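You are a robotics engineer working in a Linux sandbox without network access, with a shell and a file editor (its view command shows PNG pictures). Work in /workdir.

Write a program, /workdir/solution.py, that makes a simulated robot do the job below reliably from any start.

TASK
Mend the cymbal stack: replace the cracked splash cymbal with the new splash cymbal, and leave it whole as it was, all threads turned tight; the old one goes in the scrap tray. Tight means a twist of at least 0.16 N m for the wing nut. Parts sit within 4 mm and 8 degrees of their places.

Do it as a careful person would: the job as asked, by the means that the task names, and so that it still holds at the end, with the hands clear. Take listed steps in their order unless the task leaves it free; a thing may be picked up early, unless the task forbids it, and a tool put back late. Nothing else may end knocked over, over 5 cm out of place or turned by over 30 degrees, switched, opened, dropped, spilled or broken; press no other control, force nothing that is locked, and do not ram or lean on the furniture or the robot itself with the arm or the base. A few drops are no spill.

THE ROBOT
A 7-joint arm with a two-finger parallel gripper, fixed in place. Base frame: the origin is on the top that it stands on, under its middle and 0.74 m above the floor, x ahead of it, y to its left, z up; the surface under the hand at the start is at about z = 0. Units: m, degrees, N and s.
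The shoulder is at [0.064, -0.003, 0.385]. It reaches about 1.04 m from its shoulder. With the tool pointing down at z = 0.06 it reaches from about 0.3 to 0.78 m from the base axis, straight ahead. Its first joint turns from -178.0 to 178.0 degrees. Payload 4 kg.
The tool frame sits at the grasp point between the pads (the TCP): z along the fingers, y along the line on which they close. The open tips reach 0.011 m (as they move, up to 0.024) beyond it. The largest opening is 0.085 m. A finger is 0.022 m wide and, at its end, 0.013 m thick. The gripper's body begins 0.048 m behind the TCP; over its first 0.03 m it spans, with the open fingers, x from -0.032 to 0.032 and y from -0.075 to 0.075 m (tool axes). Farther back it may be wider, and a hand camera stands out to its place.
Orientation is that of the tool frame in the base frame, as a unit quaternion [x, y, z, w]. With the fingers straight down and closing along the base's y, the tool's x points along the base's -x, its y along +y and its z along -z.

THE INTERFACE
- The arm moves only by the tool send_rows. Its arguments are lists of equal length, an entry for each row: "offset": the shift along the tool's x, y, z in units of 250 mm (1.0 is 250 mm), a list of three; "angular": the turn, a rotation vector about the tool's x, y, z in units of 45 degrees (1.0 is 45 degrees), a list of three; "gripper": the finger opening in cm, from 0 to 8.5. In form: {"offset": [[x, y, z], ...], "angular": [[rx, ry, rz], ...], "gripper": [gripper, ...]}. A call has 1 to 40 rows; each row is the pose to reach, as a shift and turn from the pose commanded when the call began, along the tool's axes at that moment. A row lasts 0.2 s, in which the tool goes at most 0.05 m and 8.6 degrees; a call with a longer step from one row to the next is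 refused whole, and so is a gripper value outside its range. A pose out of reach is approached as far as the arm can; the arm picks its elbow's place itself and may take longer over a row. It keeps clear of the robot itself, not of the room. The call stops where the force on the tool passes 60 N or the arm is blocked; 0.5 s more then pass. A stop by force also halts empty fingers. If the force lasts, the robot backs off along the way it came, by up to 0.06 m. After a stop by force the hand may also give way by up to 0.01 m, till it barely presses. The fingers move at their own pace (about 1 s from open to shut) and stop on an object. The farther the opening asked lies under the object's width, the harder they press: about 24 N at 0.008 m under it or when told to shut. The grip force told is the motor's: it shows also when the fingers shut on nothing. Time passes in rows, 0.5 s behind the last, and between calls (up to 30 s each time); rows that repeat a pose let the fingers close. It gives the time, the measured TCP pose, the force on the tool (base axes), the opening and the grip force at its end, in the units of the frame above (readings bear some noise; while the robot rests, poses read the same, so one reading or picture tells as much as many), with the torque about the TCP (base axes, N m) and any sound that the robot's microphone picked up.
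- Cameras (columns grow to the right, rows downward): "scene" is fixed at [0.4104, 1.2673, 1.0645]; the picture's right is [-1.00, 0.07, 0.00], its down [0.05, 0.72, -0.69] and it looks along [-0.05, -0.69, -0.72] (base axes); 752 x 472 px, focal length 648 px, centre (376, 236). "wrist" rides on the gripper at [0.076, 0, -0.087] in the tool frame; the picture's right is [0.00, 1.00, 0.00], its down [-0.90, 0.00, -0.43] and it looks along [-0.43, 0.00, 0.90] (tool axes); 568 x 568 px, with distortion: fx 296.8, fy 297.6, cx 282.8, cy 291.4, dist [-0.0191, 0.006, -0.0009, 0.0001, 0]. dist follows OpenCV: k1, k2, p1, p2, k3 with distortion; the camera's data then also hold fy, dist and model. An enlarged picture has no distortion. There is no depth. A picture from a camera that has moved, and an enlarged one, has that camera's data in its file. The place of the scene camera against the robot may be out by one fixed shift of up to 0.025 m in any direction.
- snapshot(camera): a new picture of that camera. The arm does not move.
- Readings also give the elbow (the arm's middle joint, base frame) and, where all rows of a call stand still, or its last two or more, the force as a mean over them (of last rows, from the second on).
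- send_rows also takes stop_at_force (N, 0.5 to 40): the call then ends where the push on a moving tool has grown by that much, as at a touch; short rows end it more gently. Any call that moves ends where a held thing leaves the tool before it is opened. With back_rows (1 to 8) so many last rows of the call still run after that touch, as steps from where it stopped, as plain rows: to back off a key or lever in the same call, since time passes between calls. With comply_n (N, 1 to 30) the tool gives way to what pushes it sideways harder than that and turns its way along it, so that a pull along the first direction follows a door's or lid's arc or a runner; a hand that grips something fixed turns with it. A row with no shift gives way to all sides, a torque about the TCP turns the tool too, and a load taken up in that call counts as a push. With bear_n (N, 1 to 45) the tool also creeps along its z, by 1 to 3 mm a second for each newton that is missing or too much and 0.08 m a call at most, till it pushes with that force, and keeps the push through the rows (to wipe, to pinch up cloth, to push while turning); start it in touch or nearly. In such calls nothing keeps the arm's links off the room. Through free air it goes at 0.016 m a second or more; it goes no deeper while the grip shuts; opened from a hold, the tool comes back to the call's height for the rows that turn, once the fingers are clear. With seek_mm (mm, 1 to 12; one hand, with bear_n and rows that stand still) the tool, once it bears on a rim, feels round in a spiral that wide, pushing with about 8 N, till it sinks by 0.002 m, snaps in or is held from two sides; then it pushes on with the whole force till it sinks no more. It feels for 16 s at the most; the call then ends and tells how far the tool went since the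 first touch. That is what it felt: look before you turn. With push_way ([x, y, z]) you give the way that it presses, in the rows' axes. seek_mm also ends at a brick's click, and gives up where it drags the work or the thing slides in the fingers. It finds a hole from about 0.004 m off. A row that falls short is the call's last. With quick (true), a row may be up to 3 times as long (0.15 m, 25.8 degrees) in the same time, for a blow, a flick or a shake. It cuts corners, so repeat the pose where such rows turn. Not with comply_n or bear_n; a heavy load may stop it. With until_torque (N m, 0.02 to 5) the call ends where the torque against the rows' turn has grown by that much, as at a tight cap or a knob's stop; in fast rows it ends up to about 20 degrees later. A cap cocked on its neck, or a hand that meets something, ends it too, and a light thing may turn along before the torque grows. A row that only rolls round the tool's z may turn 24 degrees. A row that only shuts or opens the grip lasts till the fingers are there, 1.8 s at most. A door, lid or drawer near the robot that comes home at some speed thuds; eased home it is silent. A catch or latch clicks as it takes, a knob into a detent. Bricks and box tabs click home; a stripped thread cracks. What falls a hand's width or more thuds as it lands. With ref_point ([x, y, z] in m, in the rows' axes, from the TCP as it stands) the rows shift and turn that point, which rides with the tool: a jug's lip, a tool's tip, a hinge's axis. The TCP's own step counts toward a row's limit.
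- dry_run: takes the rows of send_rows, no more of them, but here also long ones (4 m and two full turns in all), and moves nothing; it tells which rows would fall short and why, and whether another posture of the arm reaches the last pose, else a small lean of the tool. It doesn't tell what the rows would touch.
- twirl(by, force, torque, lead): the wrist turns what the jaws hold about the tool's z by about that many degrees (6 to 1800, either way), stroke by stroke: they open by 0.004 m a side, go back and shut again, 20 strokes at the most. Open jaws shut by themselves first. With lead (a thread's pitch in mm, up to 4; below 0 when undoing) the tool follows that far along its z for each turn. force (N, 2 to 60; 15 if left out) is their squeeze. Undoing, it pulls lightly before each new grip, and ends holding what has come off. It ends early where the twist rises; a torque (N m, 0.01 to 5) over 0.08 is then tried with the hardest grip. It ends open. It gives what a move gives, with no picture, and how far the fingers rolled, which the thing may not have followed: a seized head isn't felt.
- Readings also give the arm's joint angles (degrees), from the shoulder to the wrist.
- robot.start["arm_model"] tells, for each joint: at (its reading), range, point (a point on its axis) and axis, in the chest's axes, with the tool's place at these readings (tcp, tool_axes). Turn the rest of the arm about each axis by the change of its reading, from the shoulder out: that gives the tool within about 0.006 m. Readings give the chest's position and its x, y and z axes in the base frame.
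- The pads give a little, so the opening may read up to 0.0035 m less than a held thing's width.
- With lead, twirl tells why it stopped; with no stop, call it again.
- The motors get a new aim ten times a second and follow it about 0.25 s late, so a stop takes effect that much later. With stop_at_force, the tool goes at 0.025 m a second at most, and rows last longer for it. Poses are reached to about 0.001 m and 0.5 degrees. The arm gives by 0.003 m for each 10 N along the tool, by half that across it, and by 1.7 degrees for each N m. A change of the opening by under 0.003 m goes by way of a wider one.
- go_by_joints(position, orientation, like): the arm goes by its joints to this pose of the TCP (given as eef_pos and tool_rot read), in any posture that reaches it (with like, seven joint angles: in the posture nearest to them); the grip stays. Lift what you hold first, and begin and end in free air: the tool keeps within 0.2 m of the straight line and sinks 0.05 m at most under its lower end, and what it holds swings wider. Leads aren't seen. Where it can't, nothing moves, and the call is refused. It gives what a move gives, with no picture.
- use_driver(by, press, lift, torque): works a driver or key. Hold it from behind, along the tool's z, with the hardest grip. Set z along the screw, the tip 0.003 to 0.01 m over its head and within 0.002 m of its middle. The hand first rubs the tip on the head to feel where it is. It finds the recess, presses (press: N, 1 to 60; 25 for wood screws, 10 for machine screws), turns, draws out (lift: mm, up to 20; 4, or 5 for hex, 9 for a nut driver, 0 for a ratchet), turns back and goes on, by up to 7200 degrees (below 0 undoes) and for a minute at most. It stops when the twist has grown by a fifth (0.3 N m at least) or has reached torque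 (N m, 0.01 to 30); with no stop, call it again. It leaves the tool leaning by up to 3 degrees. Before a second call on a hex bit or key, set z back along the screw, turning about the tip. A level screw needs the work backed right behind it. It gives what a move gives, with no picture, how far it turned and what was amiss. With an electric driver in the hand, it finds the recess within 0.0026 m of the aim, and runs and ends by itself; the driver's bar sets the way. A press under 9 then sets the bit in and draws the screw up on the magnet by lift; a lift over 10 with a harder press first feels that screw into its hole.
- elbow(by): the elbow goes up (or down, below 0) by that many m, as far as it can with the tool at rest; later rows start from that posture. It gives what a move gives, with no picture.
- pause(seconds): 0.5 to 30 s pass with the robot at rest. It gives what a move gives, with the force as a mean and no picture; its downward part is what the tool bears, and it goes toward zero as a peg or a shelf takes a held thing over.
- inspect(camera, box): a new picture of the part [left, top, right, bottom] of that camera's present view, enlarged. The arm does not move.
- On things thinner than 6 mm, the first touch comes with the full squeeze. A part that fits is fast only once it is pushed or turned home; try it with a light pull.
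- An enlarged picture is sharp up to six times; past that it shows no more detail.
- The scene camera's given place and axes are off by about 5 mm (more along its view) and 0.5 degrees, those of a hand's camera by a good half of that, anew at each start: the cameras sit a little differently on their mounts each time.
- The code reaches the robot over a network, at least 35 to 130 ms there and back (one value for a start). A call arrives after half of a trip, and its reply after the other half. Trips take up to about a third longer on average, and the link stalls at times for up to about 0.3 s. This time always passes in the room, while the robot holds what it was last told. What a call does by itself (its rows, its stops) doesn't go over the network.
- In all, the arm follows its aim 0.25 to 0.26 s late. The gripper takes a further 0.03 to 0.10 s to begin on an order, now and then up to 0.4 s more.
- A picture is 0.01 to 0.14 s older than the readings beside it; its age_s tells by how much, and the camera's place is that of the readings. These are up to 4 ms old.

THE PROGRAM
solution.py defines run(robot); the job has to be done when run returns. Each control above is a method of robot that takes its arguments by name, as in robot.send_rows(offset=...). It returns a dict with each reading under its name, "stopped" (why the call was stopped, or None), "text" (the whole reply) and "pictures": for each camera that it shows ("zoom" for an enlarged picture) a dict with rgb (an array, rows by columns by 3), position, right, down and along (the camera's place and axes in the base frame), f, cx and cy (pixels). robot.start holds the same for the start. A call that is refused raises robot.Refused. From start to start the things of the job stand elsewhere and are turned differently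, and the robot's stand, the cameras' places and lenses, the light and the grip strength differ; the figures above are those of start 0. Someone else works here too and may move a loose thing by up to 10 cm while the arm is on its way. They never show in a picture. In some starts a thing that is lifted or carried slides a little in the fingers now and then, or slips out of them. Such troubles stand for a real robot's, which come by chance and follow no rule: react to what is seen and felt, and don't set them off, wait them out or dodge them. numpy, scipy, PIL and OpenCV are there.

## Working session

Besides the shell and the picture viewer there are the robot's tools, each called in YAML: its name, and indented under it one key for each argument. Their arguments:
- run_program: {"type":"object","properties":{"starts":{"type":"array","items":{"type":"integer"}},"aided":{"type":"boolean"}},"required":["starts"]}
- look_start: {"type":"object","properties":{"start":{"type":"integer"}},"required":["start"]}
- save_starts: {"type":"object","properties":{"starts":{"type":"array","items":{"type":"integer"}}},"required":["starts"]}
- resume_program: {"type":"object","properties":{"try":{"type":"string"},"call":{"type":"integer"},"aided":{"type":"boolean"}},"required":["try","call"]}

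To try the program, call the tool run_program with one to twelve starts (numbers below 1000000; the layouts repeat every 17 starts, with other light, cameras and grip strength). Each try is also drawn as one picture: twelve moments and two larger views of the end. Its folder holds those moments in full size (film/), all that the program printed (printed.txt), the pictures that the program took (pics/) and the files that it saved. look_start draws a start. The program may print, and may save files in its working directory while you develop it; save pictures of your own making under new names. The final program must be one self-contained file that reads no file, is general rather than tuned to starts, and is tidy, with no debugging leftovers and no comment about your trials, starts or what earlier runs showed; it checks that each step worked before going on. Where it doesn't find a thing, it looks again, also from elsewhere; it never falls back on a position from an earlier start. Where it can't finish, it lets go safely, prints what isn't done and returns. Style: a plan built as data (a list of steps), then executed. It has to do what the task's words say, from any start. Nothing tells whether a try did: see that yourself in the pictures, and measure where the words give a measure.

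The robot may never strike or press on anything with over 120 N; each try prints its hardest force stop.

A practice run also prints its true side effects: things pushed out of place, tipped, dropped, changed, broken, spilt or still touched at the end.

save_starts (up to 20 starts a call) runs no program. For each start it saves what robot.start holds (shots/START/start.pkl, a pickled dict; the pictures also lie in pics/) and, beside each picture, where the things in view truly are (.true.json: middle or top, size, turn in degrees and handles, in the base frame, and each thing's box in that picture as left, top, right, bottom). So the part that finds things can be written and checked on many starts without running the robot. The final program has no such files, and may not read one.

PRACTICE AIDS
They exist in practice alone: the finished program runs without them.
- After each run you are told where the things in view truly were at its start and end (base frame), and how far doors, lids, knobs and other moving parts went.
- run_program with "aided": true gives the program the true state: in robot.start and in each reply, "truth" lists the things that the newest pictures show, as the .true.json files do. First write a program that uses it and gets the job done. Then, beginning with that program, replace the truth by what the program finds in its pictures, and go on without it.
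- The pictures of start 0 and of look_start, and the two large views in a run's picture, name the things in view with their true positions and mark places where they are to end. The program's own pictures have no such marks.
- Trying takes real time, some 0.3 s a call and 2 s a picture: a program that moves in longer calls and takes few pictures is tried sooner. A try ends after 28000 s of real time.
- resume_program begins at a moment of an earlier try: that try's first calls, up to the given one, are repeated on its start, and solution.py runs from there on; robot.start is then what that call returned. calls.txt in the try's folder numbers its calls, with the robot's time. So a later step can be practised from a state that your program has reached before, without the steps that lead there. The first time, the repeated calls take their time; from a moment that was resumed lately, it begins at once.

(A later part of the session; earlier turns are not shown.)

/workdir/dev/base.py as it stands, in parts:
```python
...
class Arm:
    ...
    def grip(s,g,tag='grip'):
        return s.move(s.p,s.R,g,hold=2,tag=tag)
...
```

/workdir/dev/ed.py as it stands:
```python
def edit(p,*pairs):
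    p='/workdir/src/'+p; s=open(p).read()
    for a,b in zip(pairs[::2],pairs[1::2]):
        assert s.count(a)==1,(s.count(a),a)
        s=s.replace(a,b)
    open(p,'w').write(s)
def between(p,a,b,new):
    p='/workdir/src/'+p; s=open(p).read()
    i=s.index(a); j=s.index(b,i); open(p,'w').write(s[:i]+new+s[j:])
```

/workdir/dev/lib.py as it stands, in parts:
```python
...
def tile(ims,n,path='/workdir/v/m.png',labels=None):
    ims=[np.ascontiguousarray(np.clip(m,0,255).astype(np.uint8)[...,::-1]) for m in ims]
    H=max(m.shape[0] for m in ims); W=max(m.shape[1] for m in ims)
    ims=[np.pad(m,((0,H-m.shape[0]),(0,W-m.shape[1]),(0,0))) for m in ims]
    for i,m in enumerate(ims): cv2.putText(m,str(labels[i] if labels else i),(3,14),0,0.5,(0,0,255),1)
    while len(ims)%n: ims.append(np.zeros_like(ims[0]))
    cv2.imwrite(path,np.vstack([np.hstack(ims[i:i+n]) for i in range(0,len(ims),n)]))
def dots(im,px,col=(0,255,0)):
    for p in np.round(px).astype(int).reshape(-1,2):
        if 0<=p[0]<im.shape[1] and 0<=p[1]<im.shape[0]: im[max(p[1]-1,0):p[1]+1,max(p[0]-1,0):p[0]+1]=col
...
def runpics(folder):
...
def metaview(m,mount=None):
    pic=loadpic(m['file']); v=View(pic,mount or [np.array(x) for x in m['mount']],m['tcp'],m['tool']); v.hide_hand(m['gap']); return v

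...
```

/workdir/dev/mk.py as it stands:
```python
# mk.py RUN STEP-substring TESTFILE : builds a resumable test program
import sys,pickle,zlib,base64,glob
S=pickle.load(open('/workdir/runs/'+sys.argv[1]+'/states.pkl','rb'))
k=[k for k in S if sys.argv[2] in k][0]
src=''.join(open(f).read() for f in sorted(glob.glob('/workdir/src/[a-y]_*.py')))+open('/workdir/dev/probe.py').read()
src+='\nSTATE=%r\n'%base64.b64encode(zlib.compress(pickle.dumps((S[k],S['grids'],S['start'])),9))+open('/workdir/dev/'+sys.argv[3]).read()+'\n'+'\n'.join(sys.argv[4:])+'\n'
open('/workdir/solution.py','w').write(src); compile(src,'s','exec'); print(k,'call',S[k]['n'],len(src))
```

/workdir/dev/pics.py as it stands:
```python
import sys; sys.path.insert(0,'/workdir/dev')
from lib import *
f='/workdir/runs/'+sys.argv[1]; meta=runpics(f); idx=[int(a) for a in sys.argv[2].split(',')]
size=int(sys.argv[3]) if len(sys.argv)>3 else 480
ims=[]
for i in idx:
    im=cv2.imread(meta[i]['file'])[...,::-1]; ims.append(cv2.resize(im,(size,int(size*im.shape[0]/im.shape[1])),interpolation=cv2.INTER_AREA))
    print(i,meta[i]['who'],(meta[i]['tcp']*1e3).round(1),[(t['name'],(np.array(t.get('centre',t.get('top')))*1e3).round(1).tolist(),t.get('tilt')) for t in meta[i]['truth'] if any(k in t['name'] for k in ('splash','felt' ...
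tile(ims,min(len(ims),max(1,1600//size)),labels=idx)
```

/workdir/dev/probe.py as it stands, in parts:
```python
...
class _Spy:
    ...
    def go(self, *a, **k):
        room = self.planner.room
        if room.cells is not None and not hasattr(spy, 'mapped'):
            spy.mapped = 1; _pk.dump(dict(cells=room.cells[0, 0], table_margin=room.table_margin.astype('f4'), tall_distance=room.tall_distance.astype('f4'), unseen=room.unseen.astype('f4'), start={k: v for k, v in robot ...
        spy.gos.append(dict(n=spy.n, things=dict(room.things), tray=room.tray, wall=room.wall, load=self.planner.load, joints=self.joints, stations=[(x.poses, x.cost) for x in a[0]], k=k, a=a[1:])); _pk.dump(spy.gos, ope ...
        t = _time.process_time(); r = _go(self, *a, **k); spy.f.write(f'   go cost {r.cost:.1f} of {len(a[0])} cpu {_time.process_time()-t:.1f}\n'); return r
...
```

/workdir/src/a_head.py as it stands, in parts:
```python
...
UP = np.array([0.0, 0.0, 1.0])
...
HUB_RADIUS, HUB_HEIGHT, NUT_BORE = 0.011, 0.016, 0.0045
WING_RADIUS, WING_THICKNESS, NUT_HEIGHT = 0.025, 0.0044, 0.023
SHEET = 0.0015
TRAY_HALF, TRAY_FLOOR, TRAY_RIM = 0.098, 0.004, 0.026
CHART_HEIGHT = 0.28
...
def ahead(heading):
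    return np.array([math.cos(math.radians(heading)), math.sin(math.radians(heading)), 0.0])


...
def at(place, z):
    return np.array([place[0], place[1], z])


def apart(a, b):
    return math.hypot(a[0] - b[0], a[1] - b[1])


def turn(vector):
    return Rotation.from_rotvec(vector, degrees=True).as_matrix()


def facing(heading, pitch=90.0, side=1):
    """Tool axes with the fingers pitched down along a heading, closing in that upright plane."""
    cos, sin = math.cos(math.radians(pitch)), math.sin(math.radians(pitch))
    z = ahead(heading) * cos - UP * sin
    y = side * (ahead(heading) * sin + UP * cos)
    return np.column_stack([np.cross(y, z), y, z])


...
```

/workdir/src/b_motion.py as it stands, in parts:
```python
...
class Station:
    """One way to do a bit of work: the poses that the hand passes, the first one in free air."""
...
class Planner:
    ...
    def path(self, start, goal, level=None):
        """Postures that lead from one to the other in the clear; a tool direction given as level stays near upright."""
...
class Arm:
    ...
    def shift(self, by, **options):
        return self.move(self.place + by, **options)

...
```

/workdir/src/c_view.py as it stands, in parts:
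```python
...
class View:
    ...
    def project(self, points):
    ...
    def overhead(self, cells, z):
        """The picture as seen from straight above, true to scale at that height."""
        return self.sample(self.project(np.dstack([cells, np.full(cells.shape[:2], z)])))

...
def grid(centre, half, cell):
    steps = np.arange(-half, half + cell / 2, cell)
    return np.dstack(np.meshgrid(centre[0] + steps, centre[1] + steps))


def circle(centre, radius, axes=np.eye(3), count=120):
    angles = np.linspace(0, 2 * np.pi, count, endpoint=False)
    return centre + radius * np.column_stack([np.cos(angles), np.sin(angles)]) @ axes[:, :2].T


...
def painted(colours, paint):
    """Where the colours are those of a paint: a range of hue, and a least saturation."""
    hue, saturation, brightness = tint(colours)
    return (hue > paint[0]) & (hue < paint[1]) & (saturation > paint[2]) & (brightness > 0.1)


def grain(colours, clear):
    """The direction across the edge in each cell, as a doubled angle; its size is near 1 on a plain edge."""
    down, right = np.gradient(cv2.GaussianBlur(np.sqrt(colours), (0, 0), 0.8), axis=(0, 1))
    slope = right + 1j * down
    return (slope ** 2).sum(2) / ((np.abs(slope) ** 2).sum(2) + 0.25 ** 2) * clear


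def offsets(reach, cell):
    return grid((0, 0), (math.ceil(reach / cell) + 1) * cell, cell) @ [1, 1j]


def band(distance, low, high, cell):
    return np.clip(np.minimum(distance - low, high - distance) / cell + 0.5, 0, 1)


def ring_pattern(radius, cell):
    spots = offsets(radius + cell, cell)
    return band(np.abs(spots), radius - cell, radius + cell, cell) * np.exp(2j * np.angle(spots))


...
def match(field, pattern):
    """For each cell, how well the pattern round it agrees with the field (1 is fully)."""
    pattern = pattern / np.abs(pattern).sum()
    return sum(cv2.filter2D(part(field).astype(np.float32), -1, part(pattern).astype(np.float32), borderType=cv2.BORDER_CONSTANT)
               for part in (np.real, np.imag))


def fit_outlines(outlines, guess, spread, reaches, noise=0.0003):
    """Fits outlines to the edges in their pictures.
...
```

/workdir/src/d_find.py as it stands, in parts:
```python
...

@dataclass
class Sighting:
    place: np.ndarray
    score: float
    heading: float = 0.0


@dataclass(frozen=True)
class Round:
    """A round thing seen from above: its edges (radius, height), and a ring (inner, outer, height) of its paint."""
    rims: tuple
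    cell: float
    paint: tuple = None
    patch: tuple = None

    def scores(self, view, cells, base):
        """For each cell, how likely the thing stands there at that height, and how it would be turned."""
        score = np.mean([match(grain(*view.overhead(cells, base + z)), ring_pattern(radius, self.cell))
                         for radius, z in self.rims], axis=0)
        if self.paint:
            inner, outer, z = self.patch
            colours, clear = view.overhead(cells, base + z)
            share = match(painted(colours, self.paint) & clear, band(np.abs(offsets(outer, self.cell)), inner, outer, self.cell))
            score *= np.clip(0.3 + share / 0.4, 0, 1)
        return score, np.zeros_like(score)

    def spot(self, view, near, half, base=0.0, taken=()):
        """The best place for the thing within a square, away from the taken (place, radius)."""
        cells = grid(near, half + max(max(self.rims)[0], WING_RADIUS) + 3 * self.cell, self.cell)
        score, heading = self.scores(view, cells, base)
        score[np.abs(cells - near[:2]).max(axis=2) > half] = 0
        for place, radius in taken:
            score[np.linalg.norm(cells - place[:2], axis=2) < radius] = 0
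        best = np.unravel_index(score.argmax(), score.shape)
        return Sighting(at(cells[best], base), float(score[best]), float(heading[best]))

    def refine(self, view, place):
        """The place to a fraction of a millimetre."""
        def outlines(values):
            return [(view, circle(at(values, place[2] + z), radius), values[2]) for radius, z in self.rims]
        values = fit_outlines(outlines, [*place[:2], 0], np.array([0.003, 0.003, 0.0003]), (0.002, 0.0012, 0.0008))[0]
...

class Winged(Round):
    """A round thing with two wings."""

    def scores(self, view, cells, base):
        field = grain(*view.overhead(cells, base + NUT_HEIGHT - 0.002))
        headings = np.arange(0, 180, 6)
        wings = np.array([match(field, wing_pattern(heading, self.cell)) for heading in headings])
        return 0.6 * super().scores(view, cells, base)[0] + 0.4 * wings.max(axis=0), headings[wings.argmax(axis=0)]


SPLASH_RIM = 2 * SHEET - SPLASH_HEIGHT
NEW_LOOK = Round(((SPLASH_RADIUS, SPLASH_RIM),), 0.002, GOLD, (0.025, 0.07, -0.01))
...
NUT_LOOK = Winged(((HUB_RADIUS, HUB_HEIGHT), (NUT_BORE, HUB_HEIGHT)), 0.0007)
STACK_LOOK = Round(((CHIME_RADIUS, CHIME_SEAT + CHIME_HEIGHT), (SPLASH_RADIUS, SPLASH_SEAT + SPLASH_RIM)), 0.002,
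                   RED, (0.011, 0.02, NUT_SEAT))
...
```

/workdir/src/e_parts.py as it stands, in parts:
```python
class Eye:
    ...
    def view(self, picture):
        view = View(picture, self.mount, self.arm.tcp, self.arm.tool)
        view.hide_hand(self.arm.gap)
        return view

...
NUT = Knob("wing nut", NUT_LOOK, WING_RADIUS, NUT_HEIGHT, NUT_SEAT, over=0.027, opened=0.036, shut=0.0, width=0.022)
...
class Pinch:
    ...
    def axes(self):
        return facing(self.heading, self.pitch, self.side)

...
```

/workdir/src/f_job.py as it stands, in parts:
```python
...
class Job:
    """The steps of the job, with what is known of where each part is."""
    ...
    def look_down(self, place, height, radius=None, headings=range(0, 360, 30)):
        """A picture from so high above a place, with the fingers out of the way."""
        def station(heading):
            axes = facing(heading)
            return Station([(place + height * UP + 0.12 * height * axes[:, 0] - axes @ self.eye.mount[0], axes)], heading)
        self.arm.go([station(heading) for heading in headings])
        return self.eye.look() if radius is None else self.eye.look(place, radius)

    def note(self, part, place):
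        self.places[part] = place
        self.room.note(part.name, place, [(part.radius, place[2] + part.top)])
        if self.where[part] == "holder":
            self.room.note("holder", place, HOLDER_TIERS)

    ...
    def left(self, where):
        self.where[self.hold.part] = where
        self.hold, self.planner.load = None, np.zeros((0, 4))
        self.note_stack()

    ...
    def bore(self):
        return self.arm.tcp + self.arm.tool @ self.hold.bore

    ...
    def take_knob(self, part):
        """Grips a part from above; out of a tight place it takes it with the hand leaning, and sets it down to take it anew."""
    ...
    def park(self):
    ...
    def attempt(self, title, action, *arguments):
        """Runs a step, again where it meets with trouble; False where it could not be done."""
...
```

```bash
cd /workdir; cat > dev/x1.py <<'E'
def tru(spy, key):
    return [t for t in (spy.last.get('truth') or []) if key in t['name']]
def test(job, spy):
    arm = job.arm
    home = job.places[NUT].copy()
    for i in range(8):
        job.take_knob(NUT)
        way = (home - job.rod) / apart(home, job.rod)
        arm.go([Station([(at(job.rod + 0.09 * way, 0.217), facing(h))]) for h in range(0, 360, 30)])
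        spy.inject = lambda who, name, kw: name == 'go_by_joints'
        try: job.park()
        except Slipped: pass
        p = arm.tcp.copy(); job.left("table"); arm.shift(0.04 * UP, opening=0.062)
        v = job.look_down(at(p, 0), 0.34, 0.15); t = tru(spy, 'nut')
        if not t: job.look_down(at(p, 0), 0.5); t = tru(spy, 'nut')
        t = t[0]; print(p.round(3), t['centre'], t['tilt'], t['yaw'], t['foot_top_z'])
        c = np.array(t['centre']); job.note(NUT, at(c, 0))
        if t['tilt'] > 20: break
    for h in (0, 90, 200):
        job.look_down(at(c, 0.01), 0.17, 0.04, headings=[h, h + 15, h - 15])
E
python3 dev/mk.py 032_start63 "take off the chime" x1.py
```

```text
take off the chime with the top felt call 107 124660
```

resume_program:
  try: "032_start63"
  call: 107
  aided: true

```text
start 63: the program ran to its end; ended at 249 s after 20 calls; force stops 0; side effects: none; picture: runs/035_start63/film.png
truly, at the start (base frame, m): cymbal stand middle [0.396, 0.354, 0.075], turned -135.0 degrees; new splash cymbal middle [0.255, 0.2, 0.074], turned -112.0 degrees; cup chime middle [0.396, 0.353, 0.131], turned -135.0 degrees; cymbal felt middle [0.396, 0.353, 0.129], turned -135.0 degrees; wing nut middle [0.396, 0.354, 0.147], turned -135.0 degrees; cracked splash cymbal middle [0.396, 0.354, 0.101], turned -135.0 degrees; scrap tray top [0.664, 0.452, 0.004], turned -128.0 degrees
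truly, at the end (base frame, m): cymbal stand middle [0.396, 0.353, 0.075], turned -135.0 degrees; new splash cymbal middle [0.255, 0.2, 0.074], turned -112.0 degrees; cup chime middle [0.396, 0.353, 0.131], turned -135.0 degrees; cymbal felt middle [0.396, 0.353, 0.129], turned -135.0 degrees; wing nut middle [0.478, 0.31, 0.012], turned -93.0 degrees; cracked splash cymbal middle [0.396, 0.354, 0.101], turned -135.0 degrees; scrap tray top [0.664, 0.452, 0.004], turned -128.0 degrees; cymbal holder middle [0.255, 0.2, 0.046], turned -112.0 degrees; cymbal leaflet middle [0.387, -0.017, 0.133], turned -132.0 degrees; scrap tray middle [0.664, 0.452, 0.013], turned -128.0 degrees
[0.558 0.283 0.106] [0.478, 0.31, 0.012] 0 -93.0 [0.0, 0.023]
Traceback (most recent call last):
  File "solution.py", line 1748, in run
    test(job, spy)
    ~~~~^^^^^^^^^^
  File "solution.py", line 1760, in test
    job.take_knob(NUT)
    ~~~~~~~~~~~~~^^^^^
  File "solution.py", line 1158, in take_knob
    station = self.arm.go([part.station(place, heading, lean) for heading in headings for lean in leans],
  File "solution.py", line 1715, in go
    t = _time.process_time(); r = _go(self, *a, **k); spy.f.write(f'   go cost {r.cost:.1f} of {len(a[0])} cpu {_time.process_time()-t:.1f}\n'); return r
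                                  ~~~^^^^^^^^^^^^^^^
  File "solution.py", line 402, in go
    raise Trouble("no clear way for the arm")
<run_path>.Trouble: no clear way for the arm
```

```bash
cd /workdir; cat > dev/x1.py <<'E'
def tru(spy, key):
    return [t for t in (spy.last.get('truth') or []) if key in t['name']]
def test(job, spy):
    arm = job.arm
    home = job.places[NUT].copy()
    for i in range(8):
        job.take_knob(NUT)
        way = (home - job.rod) / apart(home, job.rod)
        arm.go([Station([(at(home, 0.217), turn(lean * ahead(h)) @ facing(h))]) for h in range(0, 360, 30) for lean in (20 + 10 * i, -20 - 10 * i)])
        arm.grip(0.06)
        p = arm.tcp.copy(); job.left("table")
        v = job.look_down(at(p, 0), 0.34, 0.15); t = tru(spy, 'nut')
        if not t: job.look_down(at(p, 0), 0.5); t = tru(spy, 'nut')
        t = t[0]; print(p.round(3), t['centre'], t['tilt'], t['yaw'], t['foot_top_z'])
        c = np.array(t['centre']); job.note(NUT, at(c, 0))
        if t['tilt'] > 20: break
    for h in (0, 90, 200):
        job.look_down(at(c, 0.01), 0.17, 0.04, headings=[h, h + 15, h - 15])
E
python3 dev/mk.py 032_start63 "take off the chime" x1.py
```

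```text
take off the chime with the top felt call 107 124575
```

resume_program:
  try: "032_start63"
  call: 107
  aided: true

```text
start 63: the program ran to its end; ended at 274 s after 31 calls; force stops 0; side effects: none; picture: runs/036_start63/film.png
truly, at the start (base frame, m): cymbal stand middle [0.396, 0.354, 0.075], turned -135.0 degrees; new splash cymbal middle [0.255, 0.2, 0.074], turned -112.0 degrees; cup chime middle [0.396, 0.353, 0.131], turned -135.0 degrees; cymbal felt middle [0.396, 0.353, 0.129], turned -135.0 degrees; wing nut middle [0.396, 0.354, 0.147], turned -135.0 degrees; cracked splash cymbal middle [0.396, 0.354, 0.101], turned -135.0 degrees; scrap tray top [0.664, 0.452, 0.004], turned -128.0 degrees
truly, at the end (base frame, m): cymbal stand middle [0.396, 0.353, 0.075], turned -135.0 degrees; new splash cymbal middle [0.255, 0.2, 0.074], turned -112.0 degrees; cup chime middle [0.396, 0.353, 0.131], turned -135.0 degrees; cymbal felt middle [0.396, 0.353, 0.129], turned -135.0 degrees; wing nut middle [0.571, 0.23, 0.012], turned 92.0 degrees; cracked splash cymbal middle [0.396, 0.354, 0.101], turned -135.0 degrees; scrap tray top [0.664, 0.452, 0.004], turned -128.0 degrees; scrap tray middle [0.664, 0.452, 0.013], turned -128.0 degrees; cymbal leaflet middle [0.387, -0.017, 0.133], turned -132.0 degrees; cymbal holder middle [0.255, 0.2, 0.046], turned -112.0 degrees; folded teal t-shirt middle [0.757, 0.439, -0.184], turned -134.0 degrees; folded teal t-shirt middle [0.766, 0.439, -0.204], turned -136.0 degrees; shirt board middle [0.764, 0.438, -0.217], turned -135.0 degrees; block board middle [0.594, 0.269, -0.35], turned -135.0 degrees
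[0.572 0.254 0.217] [0.619, 0.184, 0.012] 0 137.0 [0.0, 0.023]
Traceback (most recent call last):
  File "solution.py", line 1748, in run
    test(job, spy)
    ~~~~^^^^^^^^^^
  File "solution.py", line 1760, in test
    job.take_knob(NUT)
    ~~~~~~~~~~~~~^^^^^
  File "solution.py", line 1172, in take_knob
    raise Trouble(f"the {part.name} had to be moved out of a tight place")
<run_path>.Trouble: the wing nut had to be moved out of a tight place
```

```bash
cd /workdir; cat > dev/x1.py <<'E'
def tru(spy, key):
    return [t for t in (spy.last.get('truth') or []) if key in t['name']]
def test(job, spy):
    arm = job.arm
    home = job.places[NUT].copy()
    for i in range(8):
        job.attempt('take', Job.take_knob, NUT)
        arm.go([Station([(at(home, 0.1), facing(h, 0) @ turn(UP * 90 * s))]) for h in range(0, 360, 30) for s in (1, -1)] if i % 2 else [Station([(at(home, 0.1), facing(h, 10, s))]) for h in range(0, 360, 30) for s in (1, -1)])
        arm.grip(0.06); arm.shift(-0.04 * arm.axes[:, 2])
        p = arm.tcp.copy(); job.left("table")
        v = job.look_down(at(p, 0), 0.34, 0.15); t = tru(spy, 'nut')
        if not t: job.look_down(at(p, 0), 0.5); t = tru(spy, 'nut')
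        t = t[0]; print(p.round(3), t['centre'], t['tilt'], t['yaw'], t['foot_top_z'])
        c = np.array(t['centre']); job.note(NUT, at(c, 0))
        if t['tilt'] > 20: break
    for h in (0, 90, 200):
        job.look_down(at(c, 0.01), 0.17, 0.04, headings=[h, h + 15, h - 15])
E
python3 dev/mk.py 032_start63 "take off the chime" x1.py
```

```text
take off the chime with the top felt call 107 124656
```

resume_program:
  try: "032_start63"
  call: 107
  aided: true

```text
start 63: the program ran to its end; ended at 240 s after 13 calls; force stops 0; side effects: stack nut is still touched; picture: runs/037_start63/film.png
truly, at the start (base frame, m): cymbal stand middle [0.396, 0.354, 0.075], turned -135.0 degrees; new splash cymbal middle [0.255, 0.2, 0.074], turned -112.0 degrees; cup chime middle [0.396, 0.353, 0.131], turned -135.0 degrees; cymbal felt middle [0.396, 0.353, 0.129], turned -135.0 degrees; wing nut middle [0.396, 0.354, 0.147], turned -135.0 degrees; cracked splash cymbal middle [0.396, 0.354, 0.101], turned -135.0 degrees; scrap tray top [0.664, 0.452, 0.004], turned -128.0 degrees
truly, at the end (base frame, m): cymbal stand middle [0.396, 0.353, 0.075], turned -135.0 degrees; new splash cymbal middle [0.255, 0.2, 0.074], turned -112.0 degrees; cup chime middle [0.396, 0.353, 0.131], turned -135.0 degrees; cymbal felt middle [0.396, 0.353, 0.129], turned -135.0 degrees; wing nut middle [0.572, 0.253, 0.086], turned -109.0 degrees; cracked splash cymbal middle [0.396, 0.354, 0.101], turned -135.0 degrees; scrap tray top [0.664, 0.452, 0.004], turned -128.0 degrees; scrap tray middle [0.664, 0.452, 0.013], turned -128.0 degrees; cymbal leaflet middle [0.387, -0.017, 0.133], turned -132.0 degrees; cymbal holder middle [0.255,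 0.2, 0.046], turned -112.0 degrees; folded teal t-shirt middle [0.757, 0.439, -0.184], turned -134.0 degrees; folded teal t-shirt middle [0.766, 0.439, -0.204], turned -136.0 degrees; shirt board middle [0.764, 0.438, -0.217], turned -135.0 degrees
  test(job, spy)
    ~~~~^^^^^^^^^^
  File "solution.py", line 1761, in test
    arm.go([Station([(at(home, 0.1), facing(h, 0) @ turn(UP * 90 * s))]) for h in range(0, 360, 30) for s in (1, -1)] if i % 2 else [Station([(at(home, 0.1), facing(h, 10, s))]) for h in range(0, 360, 30) for s in (1, -1)])
    ~~~~~~^^^^^^^^^^^^^^^^^^^^^^^^^^^^^^^^^^^^^^^^^^^^^^^^^^^^^^^^^^^^^^^^^^^^^^^^^^^^^^^^^^^^^^^^^^^^^^^^^^^^^^^^^^^^^^^^^^^^^^^^^^^^^^^^^^^^^^^^^^^^^^^^^^^^^^^^^^^^^^^^^^^^^^^^^^^^^^^^^^^^^^^^^^^^^^^^^^^^^^^^^^^^^^^^^^^^^
  File "solution.py", line 1715, in go
    t = _time.process_time(); r = _go(self, *a, **k); spy.f.write(f'   go cost {r.cost:.1f} of {len(a[0])} cpu {_time.process_time()-t:.1f}\n'); return r
                                  ~~~^^^^^^^^^^^^^^^
  File "solution.py", line 402, in go
    raise Trouble("no clear way for the arm")
<run_path>.Trouble: no clear way for the arm
```

```bash
cd /workdir; cat > dev/x1.py <<'E'
def tru(spy, key):
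    return [t for t in (spy.last.get('truth') or []) if key in t['name']]
def test(job, spy):
    arm = job.arm
    home = job.places[NUT].copy()
    for i in range(8):
        job.attempt('take', Job.take_knob, NUT)
        arm.go([Station([(at(home, z), facing(h, p, s))], cost=z * 50 + p / 10) for h in range(0, 360, 20) for s in (1, -1) for z in (0.07, 0.09, 0.11) for p in (10, 20, 30)])
        arm.grip(0.06); arm.shift(-0.04 * arm.axes[:, 2])
        p = arm.tcp.copy(); job.left("table")
        v = job.look_down(at(p, 0), 0.34, 0.15); t = tru(spy, 'nut')
        if not t: job.look_down(at(p, 0), 0.5); t = tru(spy, 'nut')
        t = t[0]; print(p.round(3), t['centre'], t['tilt'], t['yaw'], t['foot_top_z'])
        c = np.array(t['centre']); job.note(NUT, at(c, 0))
        if t['tilt'] > 20: break
    for h in (0, 90, 200):
        job.look_down(at(c, 0.01), 0.17, 0.04, headings=[h, h + 15, h - 15])
E
python3 dev/mk.py 032_start63 "take off the chime" x1.py
```

```text
take off the chime with the top felt call 107 124604
```

resume_program:
  try: "032_start63"
  call: 107
  aided: true

```text
start 63: the program ran to its end; ended at 278 s after 25 calls; force stops 0; side effects: none; picture: runs/038_start63/film.png
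truly, at the start (base frame, m): cymbal stand middle [0.396, 0.354, 0.075], turned -135.0 degrees; new splash cymbal middle [0.255, 0.2, 0.074], turned -112.0 degrees; cup chime middle [0.396, 0.353, 0.131], turned -135.0 degrees; cymbal felt middle [0.396, 0.353, 0.129], turned -135.0 degrees; wing nut middle [0.396, 0.354, 0.147], turned -135.0 degrees; cracked splash cymbal middle [0.396, 0.354, 0.101], turned -135.0 degrees; scrap tray top [0.664, 0.452, 0.004], turned -128.0 degrees
truly, at the end (base frame, m): cymbal stand middle [0.396, 0.353, 0.075], turned -135.0 degrees; new splash cymbal middle [0.255, 0.2, 0.074], turned -112.0 degrees; cymbal felt middle [0.396, 0.354, 0.115], turned -135.0 degrees; cup chime middle [0.396, 0.353, 0.131], turned -135.0 degrees; cymbal felt middle [0.396, 0.353, 0.129], turned -135.0 degrees; wing nut middle [0.585, 0.284, 0.01], turned 172.0 degrees; cracked splash cymbal middle [0.396, 0.354, 0.101], turned -135.0 degrees; scrap tray top [0.664, 0.452, 0.004], turned -128.0 degrees; scrap tray middle [0.664, 0.452, 0.013], turned -128.0 degrees; cymbal holder middle [0.255, 0.2, 0.046], turned -112.0 degrees; folded teal t-shirt middle [0.757, 0.439, -0.184], turned -134.0 degrees; folded teal t-shirt middle [0.766, 0.439, -0.204], turned -136.0 degrees; cymbal leaflet middle [0.387, -0.017, 0.133], turned -132.0 degrees; shirt board middle [0.764, 0.438, -0.217], turned -135.0 degrees; short block middle [0.594, 0.415, -0.333], turned -135.0 degrees; block board middle [0.594, 0.269, -0.35], turned -135.0 degrees
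[0.566 0.288 0.131] [0.585, 0.284, 0.01] 140 172.0 [-0.005, 0.026]
```

```bash
cd /workdir; python3 dev/pics.py 038_start63 0,1,2,3,4,5 480 | cut -c1-120
```

```text
0 test>att>attempt>take_knob>locate>look_down>look [553.2 221.1 250.5] [('new splash cymbal', [255.0, 200.0, 74.0], 0), 
1 test>att>attempt>take_knob>confirm>look [572.1 252.6  91.1] [('new splash cymbal', [255.0, 200.0, 74.0], 0), ('cup chi
2 test>look_down>look [534.  306.6 250.3] [('new splash cymbal', [255.0, 200.0, 74.0], 0), ('cup chime', [396.0, 353.0, 
3 test>look_down>look [600.1 228.5  90. ] [('new splash cymbal', [255.0, 200.0, 74.0], 0), ('cup chime', [396.0, 353.0, 
4 test>look_down>look [642.8 284.   89.9] [('new splash cymbal', [255.0, 200.0, 74.0], 0), ('cup chime', [396.0, 353.0, 
5 test>look_down>look [552.  330.7  90.1] [('new splash cymbal', [255.0, 200.0, 74.0], 0), ('cup chime', [396.0, 353.0, 
```

View /workdir/v/m.png

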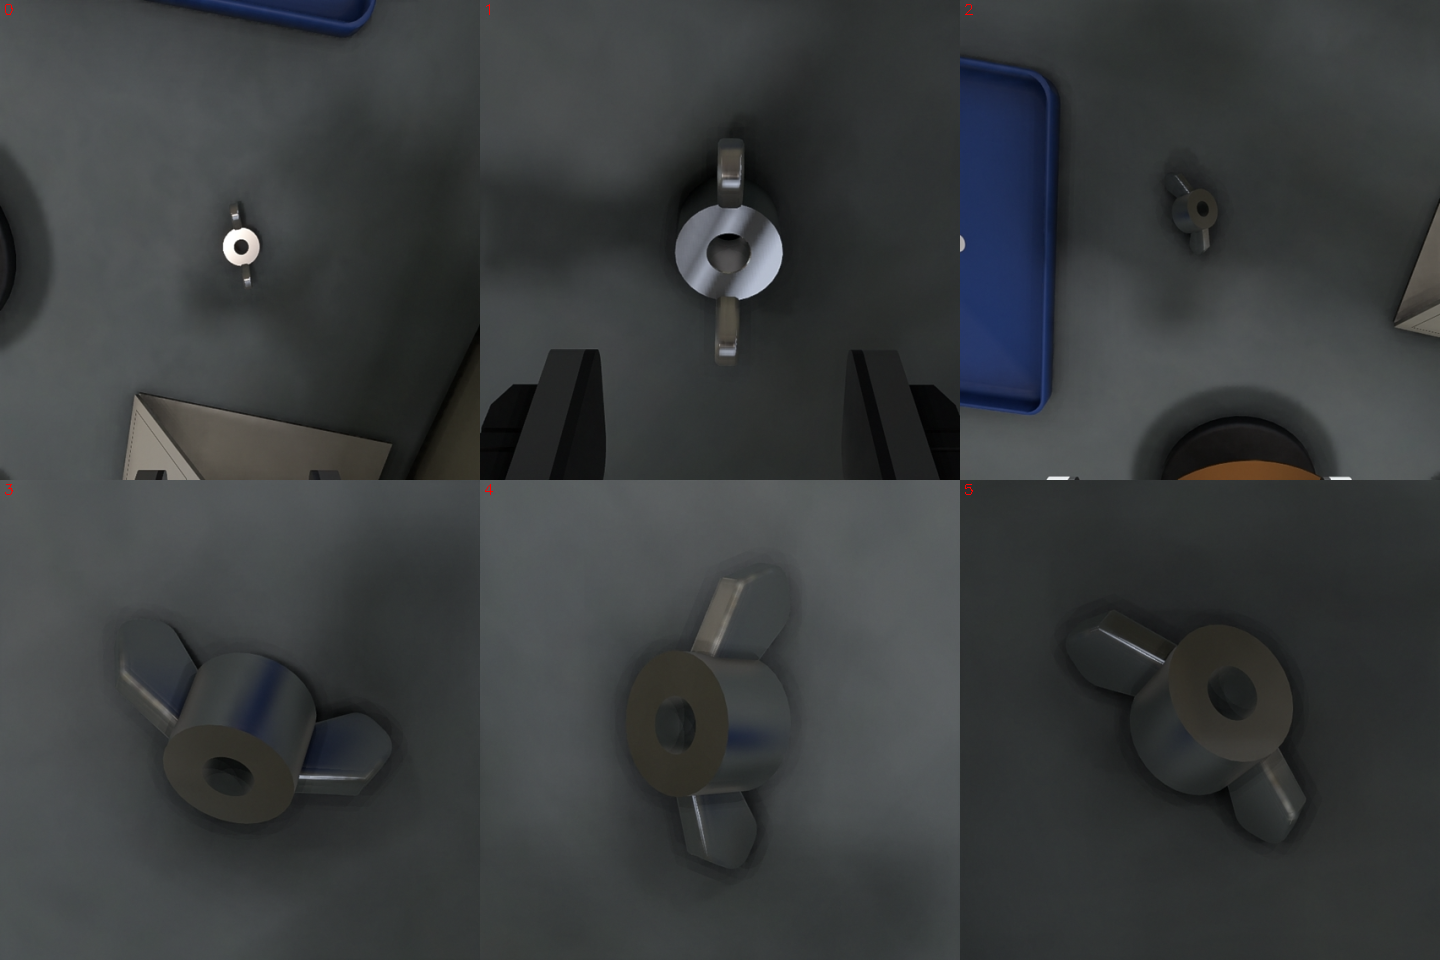

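```bash
cd /workdir; cat > dev/x2.py <<'E'
def tru(spy, key):
    return [t for t in (spy.last.get('truth') or []) if key in t['name']]
def show(job, spy, tag):
    out = []
    for t in spy.last.get('truth') or []:
        if any(k in t['name'] for k in KEYS):
            c = np.array(t['centre']); out.append(f"{t['name'].split()[-1][:3]} r{apart(c, job.rod)*1e3:.0f} z{c[2]*1e3:.0f} t{t.get('tilt')}")
    print(tag, '; '.join(out))
def test(job, spy):
    spy.rnd = np.random.default_rng(SEED)
    _rec = Job.recover
    def rec(self):
        p = self.arm.tcp.copy(); b = self.bore(); _rec(self)
        self.look_down(at(b, 0), 0.45); show(job, spy, f'drop at r{apart(b, job.rod)*1e3:.0f} z{b[2]*1e3:.0f}:')
    Job.recover = rec
    goals = ['rod', 'table'] if job.where[PART] == 'table' else ['table', 'rod']
    for i in range(N):
        left = [int(spy.rnd.integers(0, 2))]
        def inj(who, name, kw):
            if not any(w in who for w in WHO) or name not in ('go_by_joints', 'send_rows'): return False
            left[0] -= 1; return left[0] < 0
        spy.inject = inj
        if not job.attempt(goals[i % 2], Job.bring, PART, goals[i % 2]): break
    spy.inject = None
    job.attempt('end', Job.withdraw)
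E
python3 dev/mk.py 032_start63 "put the chime back" x2.py "PART=CHIME; N=6; SEED=1; KEYS=('chime','felt'); WHO=('>go',)"
```

```text
put the chime back with the top felt call 227 121776
```

resume_program:
  try: "032_start63"
  call: 227
  aided: true

```text
start 63: the program ran to its end; ended at 1294 s after 612 calls; force stops 0; side effects: stack felt top on the floor; picture: runs/039_start63/film.png
truly, at the start (base frame, m): cymbal stand middle [0.396, 0.354, 0.075], turned -135.0 degrees; new splash cymbal middle [0.255, 0.2, 0.074], turned -112.0 degrees; cup chime middle [0.396, 0.353, 0.131], turned -135.0 degrees; cymbal felt middle [0.396, 0.353, 0.129], turned -135.0 degrees; wing nut middle [0.396, 0.354, 0.147], turned -135.0 degrees; cracked splash cymbal middle [0.396, 0.354, 0.101], turned -135.0 degrees; scrap tray top [0.664, 0.452, 0.004], turned -128.0 degrees
truly, at the end (base frame, m): cymbal stand middle [0.396, 0.353, 0.075], turned -135.0 degrees; new splash cymbal middle [0.395, 0.354, 0.101], turned -78.0 degrees; cymbal felt middle [0.396, 0.354, 0.115], turned 162.0 degrees; cup chime middle [0.476, 0.526, 0.01], turned -81.0 degrees; wing nut middle [0.572, 0.253, 0.012], turned -109.0 degrees; cracked splash cymbal middle [0.684, 0.447, 0.013], turned -115.0 degrees; scrap tray top [0.664, 0.452, 0.004], turned -128.0 degrees; scrap tray middle [0.664, 0.452, 0.013], turned -128.0 degrees; cymbal holder middle [0.255, 0.2, 0.046], turned -112.0 degrees
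rod: the part left the fingers
drop at r192 z216: fel r1 z115 t0; chi r196 z10 t0; fel r422 z-734 t0
rod: the chime does not go over the rod
rod: the chime does not go over the rod
rod: the chime does not go over the rod
rod: the chime does not go over the rod
rod: the chime does not go over the rod
```

```bash
cd /workdir; cat > dev/t34.py <<'E'
import sys; sys.path.insert(0,'/workdir/dev')
from lib import *
M=runpics('/workdir/runs/038_start63')
WING=np.array([(0.011,0.002),(0.0215,0.0085),(0.025,0.015),(0.0235,0.0205),(0.019,0.023),(0.011,0.014)])
def edges():
    out=[circle(z*UP,r,count=60) for r in (HUB_RADIUS,NUT_BORE) for z in (0,HUB_HEIGHT)]
    for sx in (1,-1):
        for sy in (1,-1):
            c=np.c_[sx*WING[:,0],np.full(len(WING),sy*0.0022),WING[:,1]]
            out.append(np.vstack([np.linspace(a,b,12) for a,b in zip(c,c[1:])]))
    return out
ims=[]
t=M[3]['T']['wing nut'][0]; print(t)
from scipy.optimize import minimize
vs=[metaview(M[i]) for i in (3,4,5)]
def pose(v): return np.array(v[:3]),turn(v[3]*UP)@turn(np.array([v[4],0,0]))
best=None
for h in (172,-8):
  for dx in (-0.003,0,0.003):
    R=turn(h*UP)@turn(np.array([140.,0,0])); o=np.array(t['centre'])-R@[0,0,0.0115]+[0,dx,0]
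    def outl(v):
        p,R=pose(v); return [(w,p+circle(0*UP,r)@R.T,0.0) for w in vs for r in (HUB_RADIUS,NUT_BORE)]
    v,_,sh=fit_outlines(outl,np.r_[o,h,140.],np.array([0.002,0.002,0.002,3,3]),(0.003,0.002,0.001,0.0006),0.0002)
    if best is None or np.mean(sh)>best[0]: best=(np.mean(sh),v)
print(best[0],best[1]*[1e3,1e3,1e3,1,1]); p,R=pose(best[1])
for w in vs:
    im=cv2.resize(np.clip(w.rgb*2,0,255),None,fx=1,fy=1)
    for e in edges(): dots(im,w.project(p+e@R.T))
    ims.append(im[60:-60,60:-60] if im.shape[0]>500 else im)
print(ims[0].shape); tile(ims,3)
E
python3 dev/t34.py
```

```text
{'name': 'wing nut', 'centre': [0.585, 0.284, 0.01], 'size': [0.05, 0.022, 0.023], 'yaw': 172.0, 'tilt': 140, 'foot_top_z': [-0.005, 0.026]}
0.875 [584.28 276.57  20.66 171.83 139.2 ]
(448, 448, 3)
```

View /workdir/v/m.png

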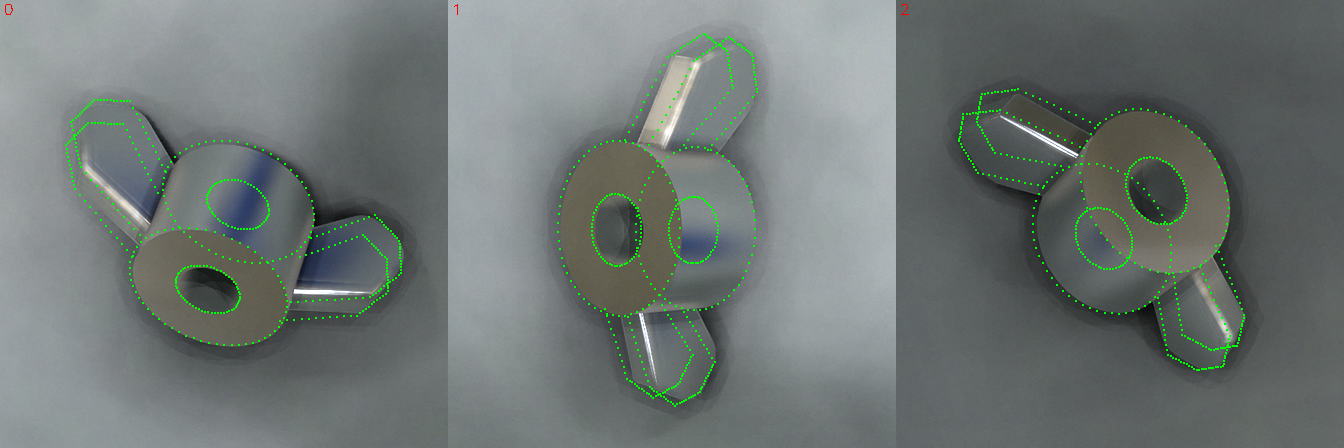

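```bash
cd /workdir; sed -i 's/^WING=.*/WING=np.array([(0.011,0.0035),(0.023,0.011),(0.025,0.018),(0.0215,0.023),(0.0165,0.0215),(0.011,0.0155)])/' dev/t34.py; python3 dev/t34.py
```

```text
{'name': 'wing nut', 'centre': [0.585, 0.284, 0.01], 'size': [0.05, 0.022, 0.023], 'yaw': 172.0, 'tilt': 140, 'foot_top_z': [-0.005, 0.026]}
0.875 [584.28 276.57  20.66 171.83 139.2 ]
(448, 448, 3)
```

View /workdir/v/m.png

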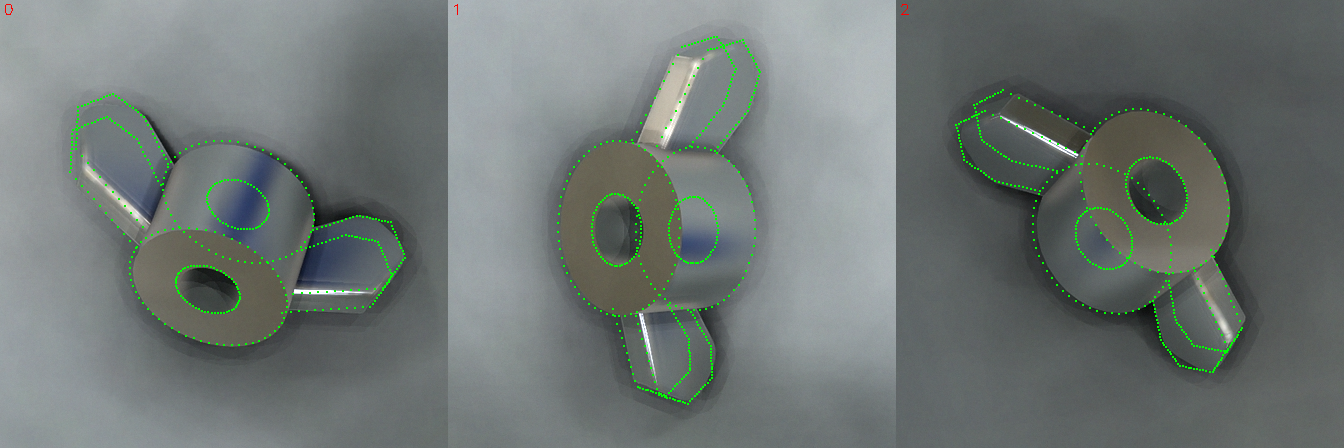

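```bash
cd /workdir; python3 - <<'E'
import sys; sys.path.insert(0,'dev')
from ed import *
edit('a_head.py','''SHEET = 0.0015
''','''WING = np.array([(0.011, 0.0035), (0.022, 0.0105), (0.0245, 0.018), (0.021, 0.0225), (0.016, 0.0205), (0.011, 0.0155)])
SHEET = 0.0015
''')
between('d_find.py','@dataclass\nclass Sighting','class Winged','''@dataclass
class Sighting:
    place: np.ndarray
    score: float
    heading: float = 0.0
    tilt: float = 0.0


class Look:
    """How a thing looks from above; scores tells for each cell how likely it stands there, and how it would be turned."""
    tilt = 0.0

    def spot(self, view, near, half, base=0.0, free=None):
        """The best place for the thing within a square, at that height, and where free(cells) allows."""
        cells = grid(near, half + self.reach + 3 * self.cell, self.cell)
        score, heading = self.scores(view, cells, base)
        score[np.abs(cells - near[:2]).max(axis=2) > half] = 0
        if free:
            score[~free(cells)] = 0
        best = np.unravel_index(score.argmax(), score.shape)
        return Sighting(at(cells[best], base), float(score[best]), float(heading[best]), self.tilt)


@dataclass(frozen=True)
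class Round(Look):
    """A round thing: its edges (radius, height), and a ring (inner, outer, height) of its paint."""
    rims: tuple
    cell: float
    paint: tuple = None
    patch: tuple = None

    @property
    def reach(self):
        return max(max(self.rims)[0], WING_RADIUS)

    def scores(self, view, cells, base):
        score = np.mean([match(grain(*view.overhead(cells, base + z)), ring_pattern(radius, self.cell))
                         for radius, z in self.rims], axis=0)
        if self.paint:
            inner, outer, z = self.patch
            colours, clear = view.overhead(cells, base + z)
            share = match(painted(colours, self.paint) & clear, band(np.abs(offsets(outer, self.cell)), inner, outer, self.cell))
            score *= np.clip(0.3 + share / 0.4, 0, 1)
        return score, np.zeros_like(score)

    def refine(self, view, place):
        """The place to a fraction of a millimetre."""
        def outlines(values):
            return [(view, circle(at(values, place[2] + z), radius), values[2]) for radius, z in self.rims]
        values = fit_outlines(outlines, [*place[:2], 0], np.array([0.003, 0.003, 0.0003]), (0.002, 0.0012, 0.0008))[0]
        return at(values, place[2])


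''')
edit('d_find.py','''SPLASH_RIM = 2''','''@dataclass(frozen=True)
class Tumbled(Look):
    """The wing nut at rest, tipped about its wings and rolled about its bore; its place is between the wing tips, which are so high."""
    tilt: float
    roll: float
    height: float
    cell = 0.0008
    reach = 0.03

    def pattern(self, heading, sight):
        """Its edges as they are seen along a line of sight."""
        axes = turn(heading * UP) @ turn([self.tilt, 0, 0]) @ turn(self.roll * UP)
        far, near = sorted((0 * UP, HUB_HEIGHT * UP), key=lambda end: -sight @ axes @ end)
        bodies = [np.array([(side * x, y * WING_THICKNESS, z) for x, z in WING for y in (-0.5, 0.5)]) for side in (1, -1)]
        bodies += [np.vstack([circle(far, HUB_RADIUS), circle(near, HUB_RADIUS)]), circle(near, HUB_RADIUS), circle(near, NUT_BORE)]
        sketch = np.zeros((*offsets(self.reach, self.cell).shape, 1), np.uint8)
        for shade, body in zip((80, 80, 160, 240, 160), bodies):
            points = (body - WING[2, 1] * UP) @ axes.T
            corners = (points - points[:, 2:] * sight / sight[2])[:, :2] / self.cell + len(sketch) // 2
            cv2.fillConvexPoly(sketch, cv2.convexHull(np.round(16 * corners).astype(np.int32)), shade, cv2.LINE_AA, 4)
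        return grain(np.dstack([(sketch / 160) ** 2] * 3), True)

    def scores(self, view, cells, base):
        field = grain(*view.overhead(cells, base + self.height))
        sight = at(cells.mean(axis=(0, 1)), base) - view.place
        headings = np.arange(0, 360, 6)
        scores = np.array([match(field, self.pattern(heading, sight)) for heading in headings])
        return scores.max(axis=0), headings[scores.argmax(axis=0)]


SPLASH_RIM = 2''','''STACK_LOOK = Round''','''NUT_RESTS = [Tumbled(0, 0, WING[2, 1]), Tumbled(140, 0, 0.005)] + [Tumbled(90, roll, HUB_RADIUS) for roll in (-20, 0, 20)]
STACK_LOOK = Round''')
E
cat > dev/t35.py <<'E'
import sys; sys.path.insert(0,'/workdir/dev')
from lib import *
M=runpics('/workdir/runs/'+sys.argv[1])
for i in (map(int,sys.argv[2].split(',')) if len(sys.argv)>2 else range(len(M))):
    m=M[i]
    if 'wing nut' not in m['T']: continue
    t=m['T']['wing nut'][0]; v=metaview(m); c=np.array(t['centre'])
    if c[2]>0.03: continue
    t0=time.time(); S=[r.spot(v,c,0.02) for r in NUT_RESTS]+[NUT_LOOK.spot(v,c,0.02)]
    far=max(r.spot(v,c,0.11,0,lambda q:np.linalg.norm(q-c[:2],axis=2)>0.04).score for r in NUT_RESTS[:4:3]) if m['tcp'][2]>0.2 else 0
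    print(i,f"z{m['tcp'][2]*1e3:.0f} t{t['tilt']} y{t['yaw']:.0f} |",' '.join(f"{s.score:.2f}/{s.heading:.0f}/{apart(s.place,c)*1e3:.0f}" for s in S),f'far {far:.2f} {time.time()-t0:.1f}s')
E
python3 dev/t35.py 038_start63; python3 dev/t35.py 032_start71 27,28,29,30,31
```

```text
Traceback (most recent call last):
  File "/workdir/dev/t35.py", line 2, in <module>
    from lib import *
  File "/workdir/dev/lib.py", line 3, in <module>
    exec(compile(src,'sol','exec'))
    ~~~~^^^^^^^^^^^^^^^^^^^^^^^^^^^
  File "sol", line 671, in <module>
TypeError: non-default argument 'roll' follows default argument 'tilt'
Traceback (most recent call last):
  File "/workdir/dev/t35.py", line 2, in <module>
    from lib import *
  File "/workdir/dev/lib.py", line 3, in <module>
    exec(compile(src,'sol','exec'))
    ~~~~^^^^^^^^^^^^^^^^^^^^^^^^^^^
  File "sol", line 671, in <module>
TypeError: non-default argument 'roll' follows default argument 'tilt'
```

```bash
cd /workdir; python3 - <<'E'
import sys; sys.path.insert(0,'dev')
from ed import *
edit('d_find.py','''    tilt: float
    roll: float
    height: float
    cell = 0.0008''','''    height: float
    tilt: float = 0.0
    roll: float = 0.0
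    cell = 0.0008''','''[Tumbled(0, 0, WING[2, 1]), Tumbled(140, 0, 0.005)] + [Tumbled(90, roll, HUB_RADIUS) for roll in (-20, 0, 20)]''','''[Tumbled(WING[2, 1]), Tumbled(0.005, 140)] + [Tumbled(HUB_RADIUS, 90, roll) for roll in (-20, 0, 20)]''')
E
python3 dev/t35.py 038_start63 2>&1 | tail; python3 dev/t35.py 032_start71 27,28,29,30,31 2>&1 | tail
```

```text
0 z250 t0 y-109 | 0.68/252/1 0.44/342/11 0.33/348/11 0.34/348/11 0.34/348/11 0.82/72/1 far 0.24 12.2s
1 z91 t0 y-109 | 0.57/252/1 0.40/336/11 0.36/204/15 0.34/42/9 0.33/36/8 0.72/72/1 far 0.00 6.2s
2 z250 t140 y172 | 0.25/342/5 0.47/174/4 0.23/168/1 0.24/180/1 0.23/174/1 0.41/156/7 far 0.28 12.3s
3 z90 t140 y172 | 0.22/60/15 0.43/174/4 0.22/150/3 0.22/150/3 0.22/42/16 0.28/150/9 far 0.00 6.5s
4 z90 t140 y172 | 0.26/342/5 0.41/174/4 0.28/186/1 0.28/186/1 0.29/174/2 0.38/156/7 far 0.00 6.2s
5 z90 t140 y172 | 0.32/342/4 0.52/174/4 0.28/168/3 0.27/174/3 0.28/174/4 0.39/0/7 far 0.00 7.0s
27 z255 t0 y-110 | 0.56/252/1 0.42/30/10 0.30/42/9 0.31/42/9 0.31/48/8 0.64/72/0 far 0.29 12.9s
28 z92 t0 y-110 | 0.52/252/1 0.44/318/10 0.43/204/16 0.38/210/15 0.38/204/15 0.61/72/1 far 0.00 6.2s
29 z255 t0 y-68 | 0.59/282/2 0.45/306/9 0.29/324/8 0.30/318/9 0.31/126/11 0.70/96/1 far 0.27 16.7s
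30 z95 t0 y-68 | 0.54/288/1 0.33/342/12 0.37/264/11 0.30/252/10 0.33/126/10 0.64/114/1 far 0.00 6.5s
31 z255 t0 y-64 | 0.69/300/1 0.48/324/11 0.32/324/11 0.32/330/11 0.34/330/11 0.74/132/1 far 0.26 13.9s
```

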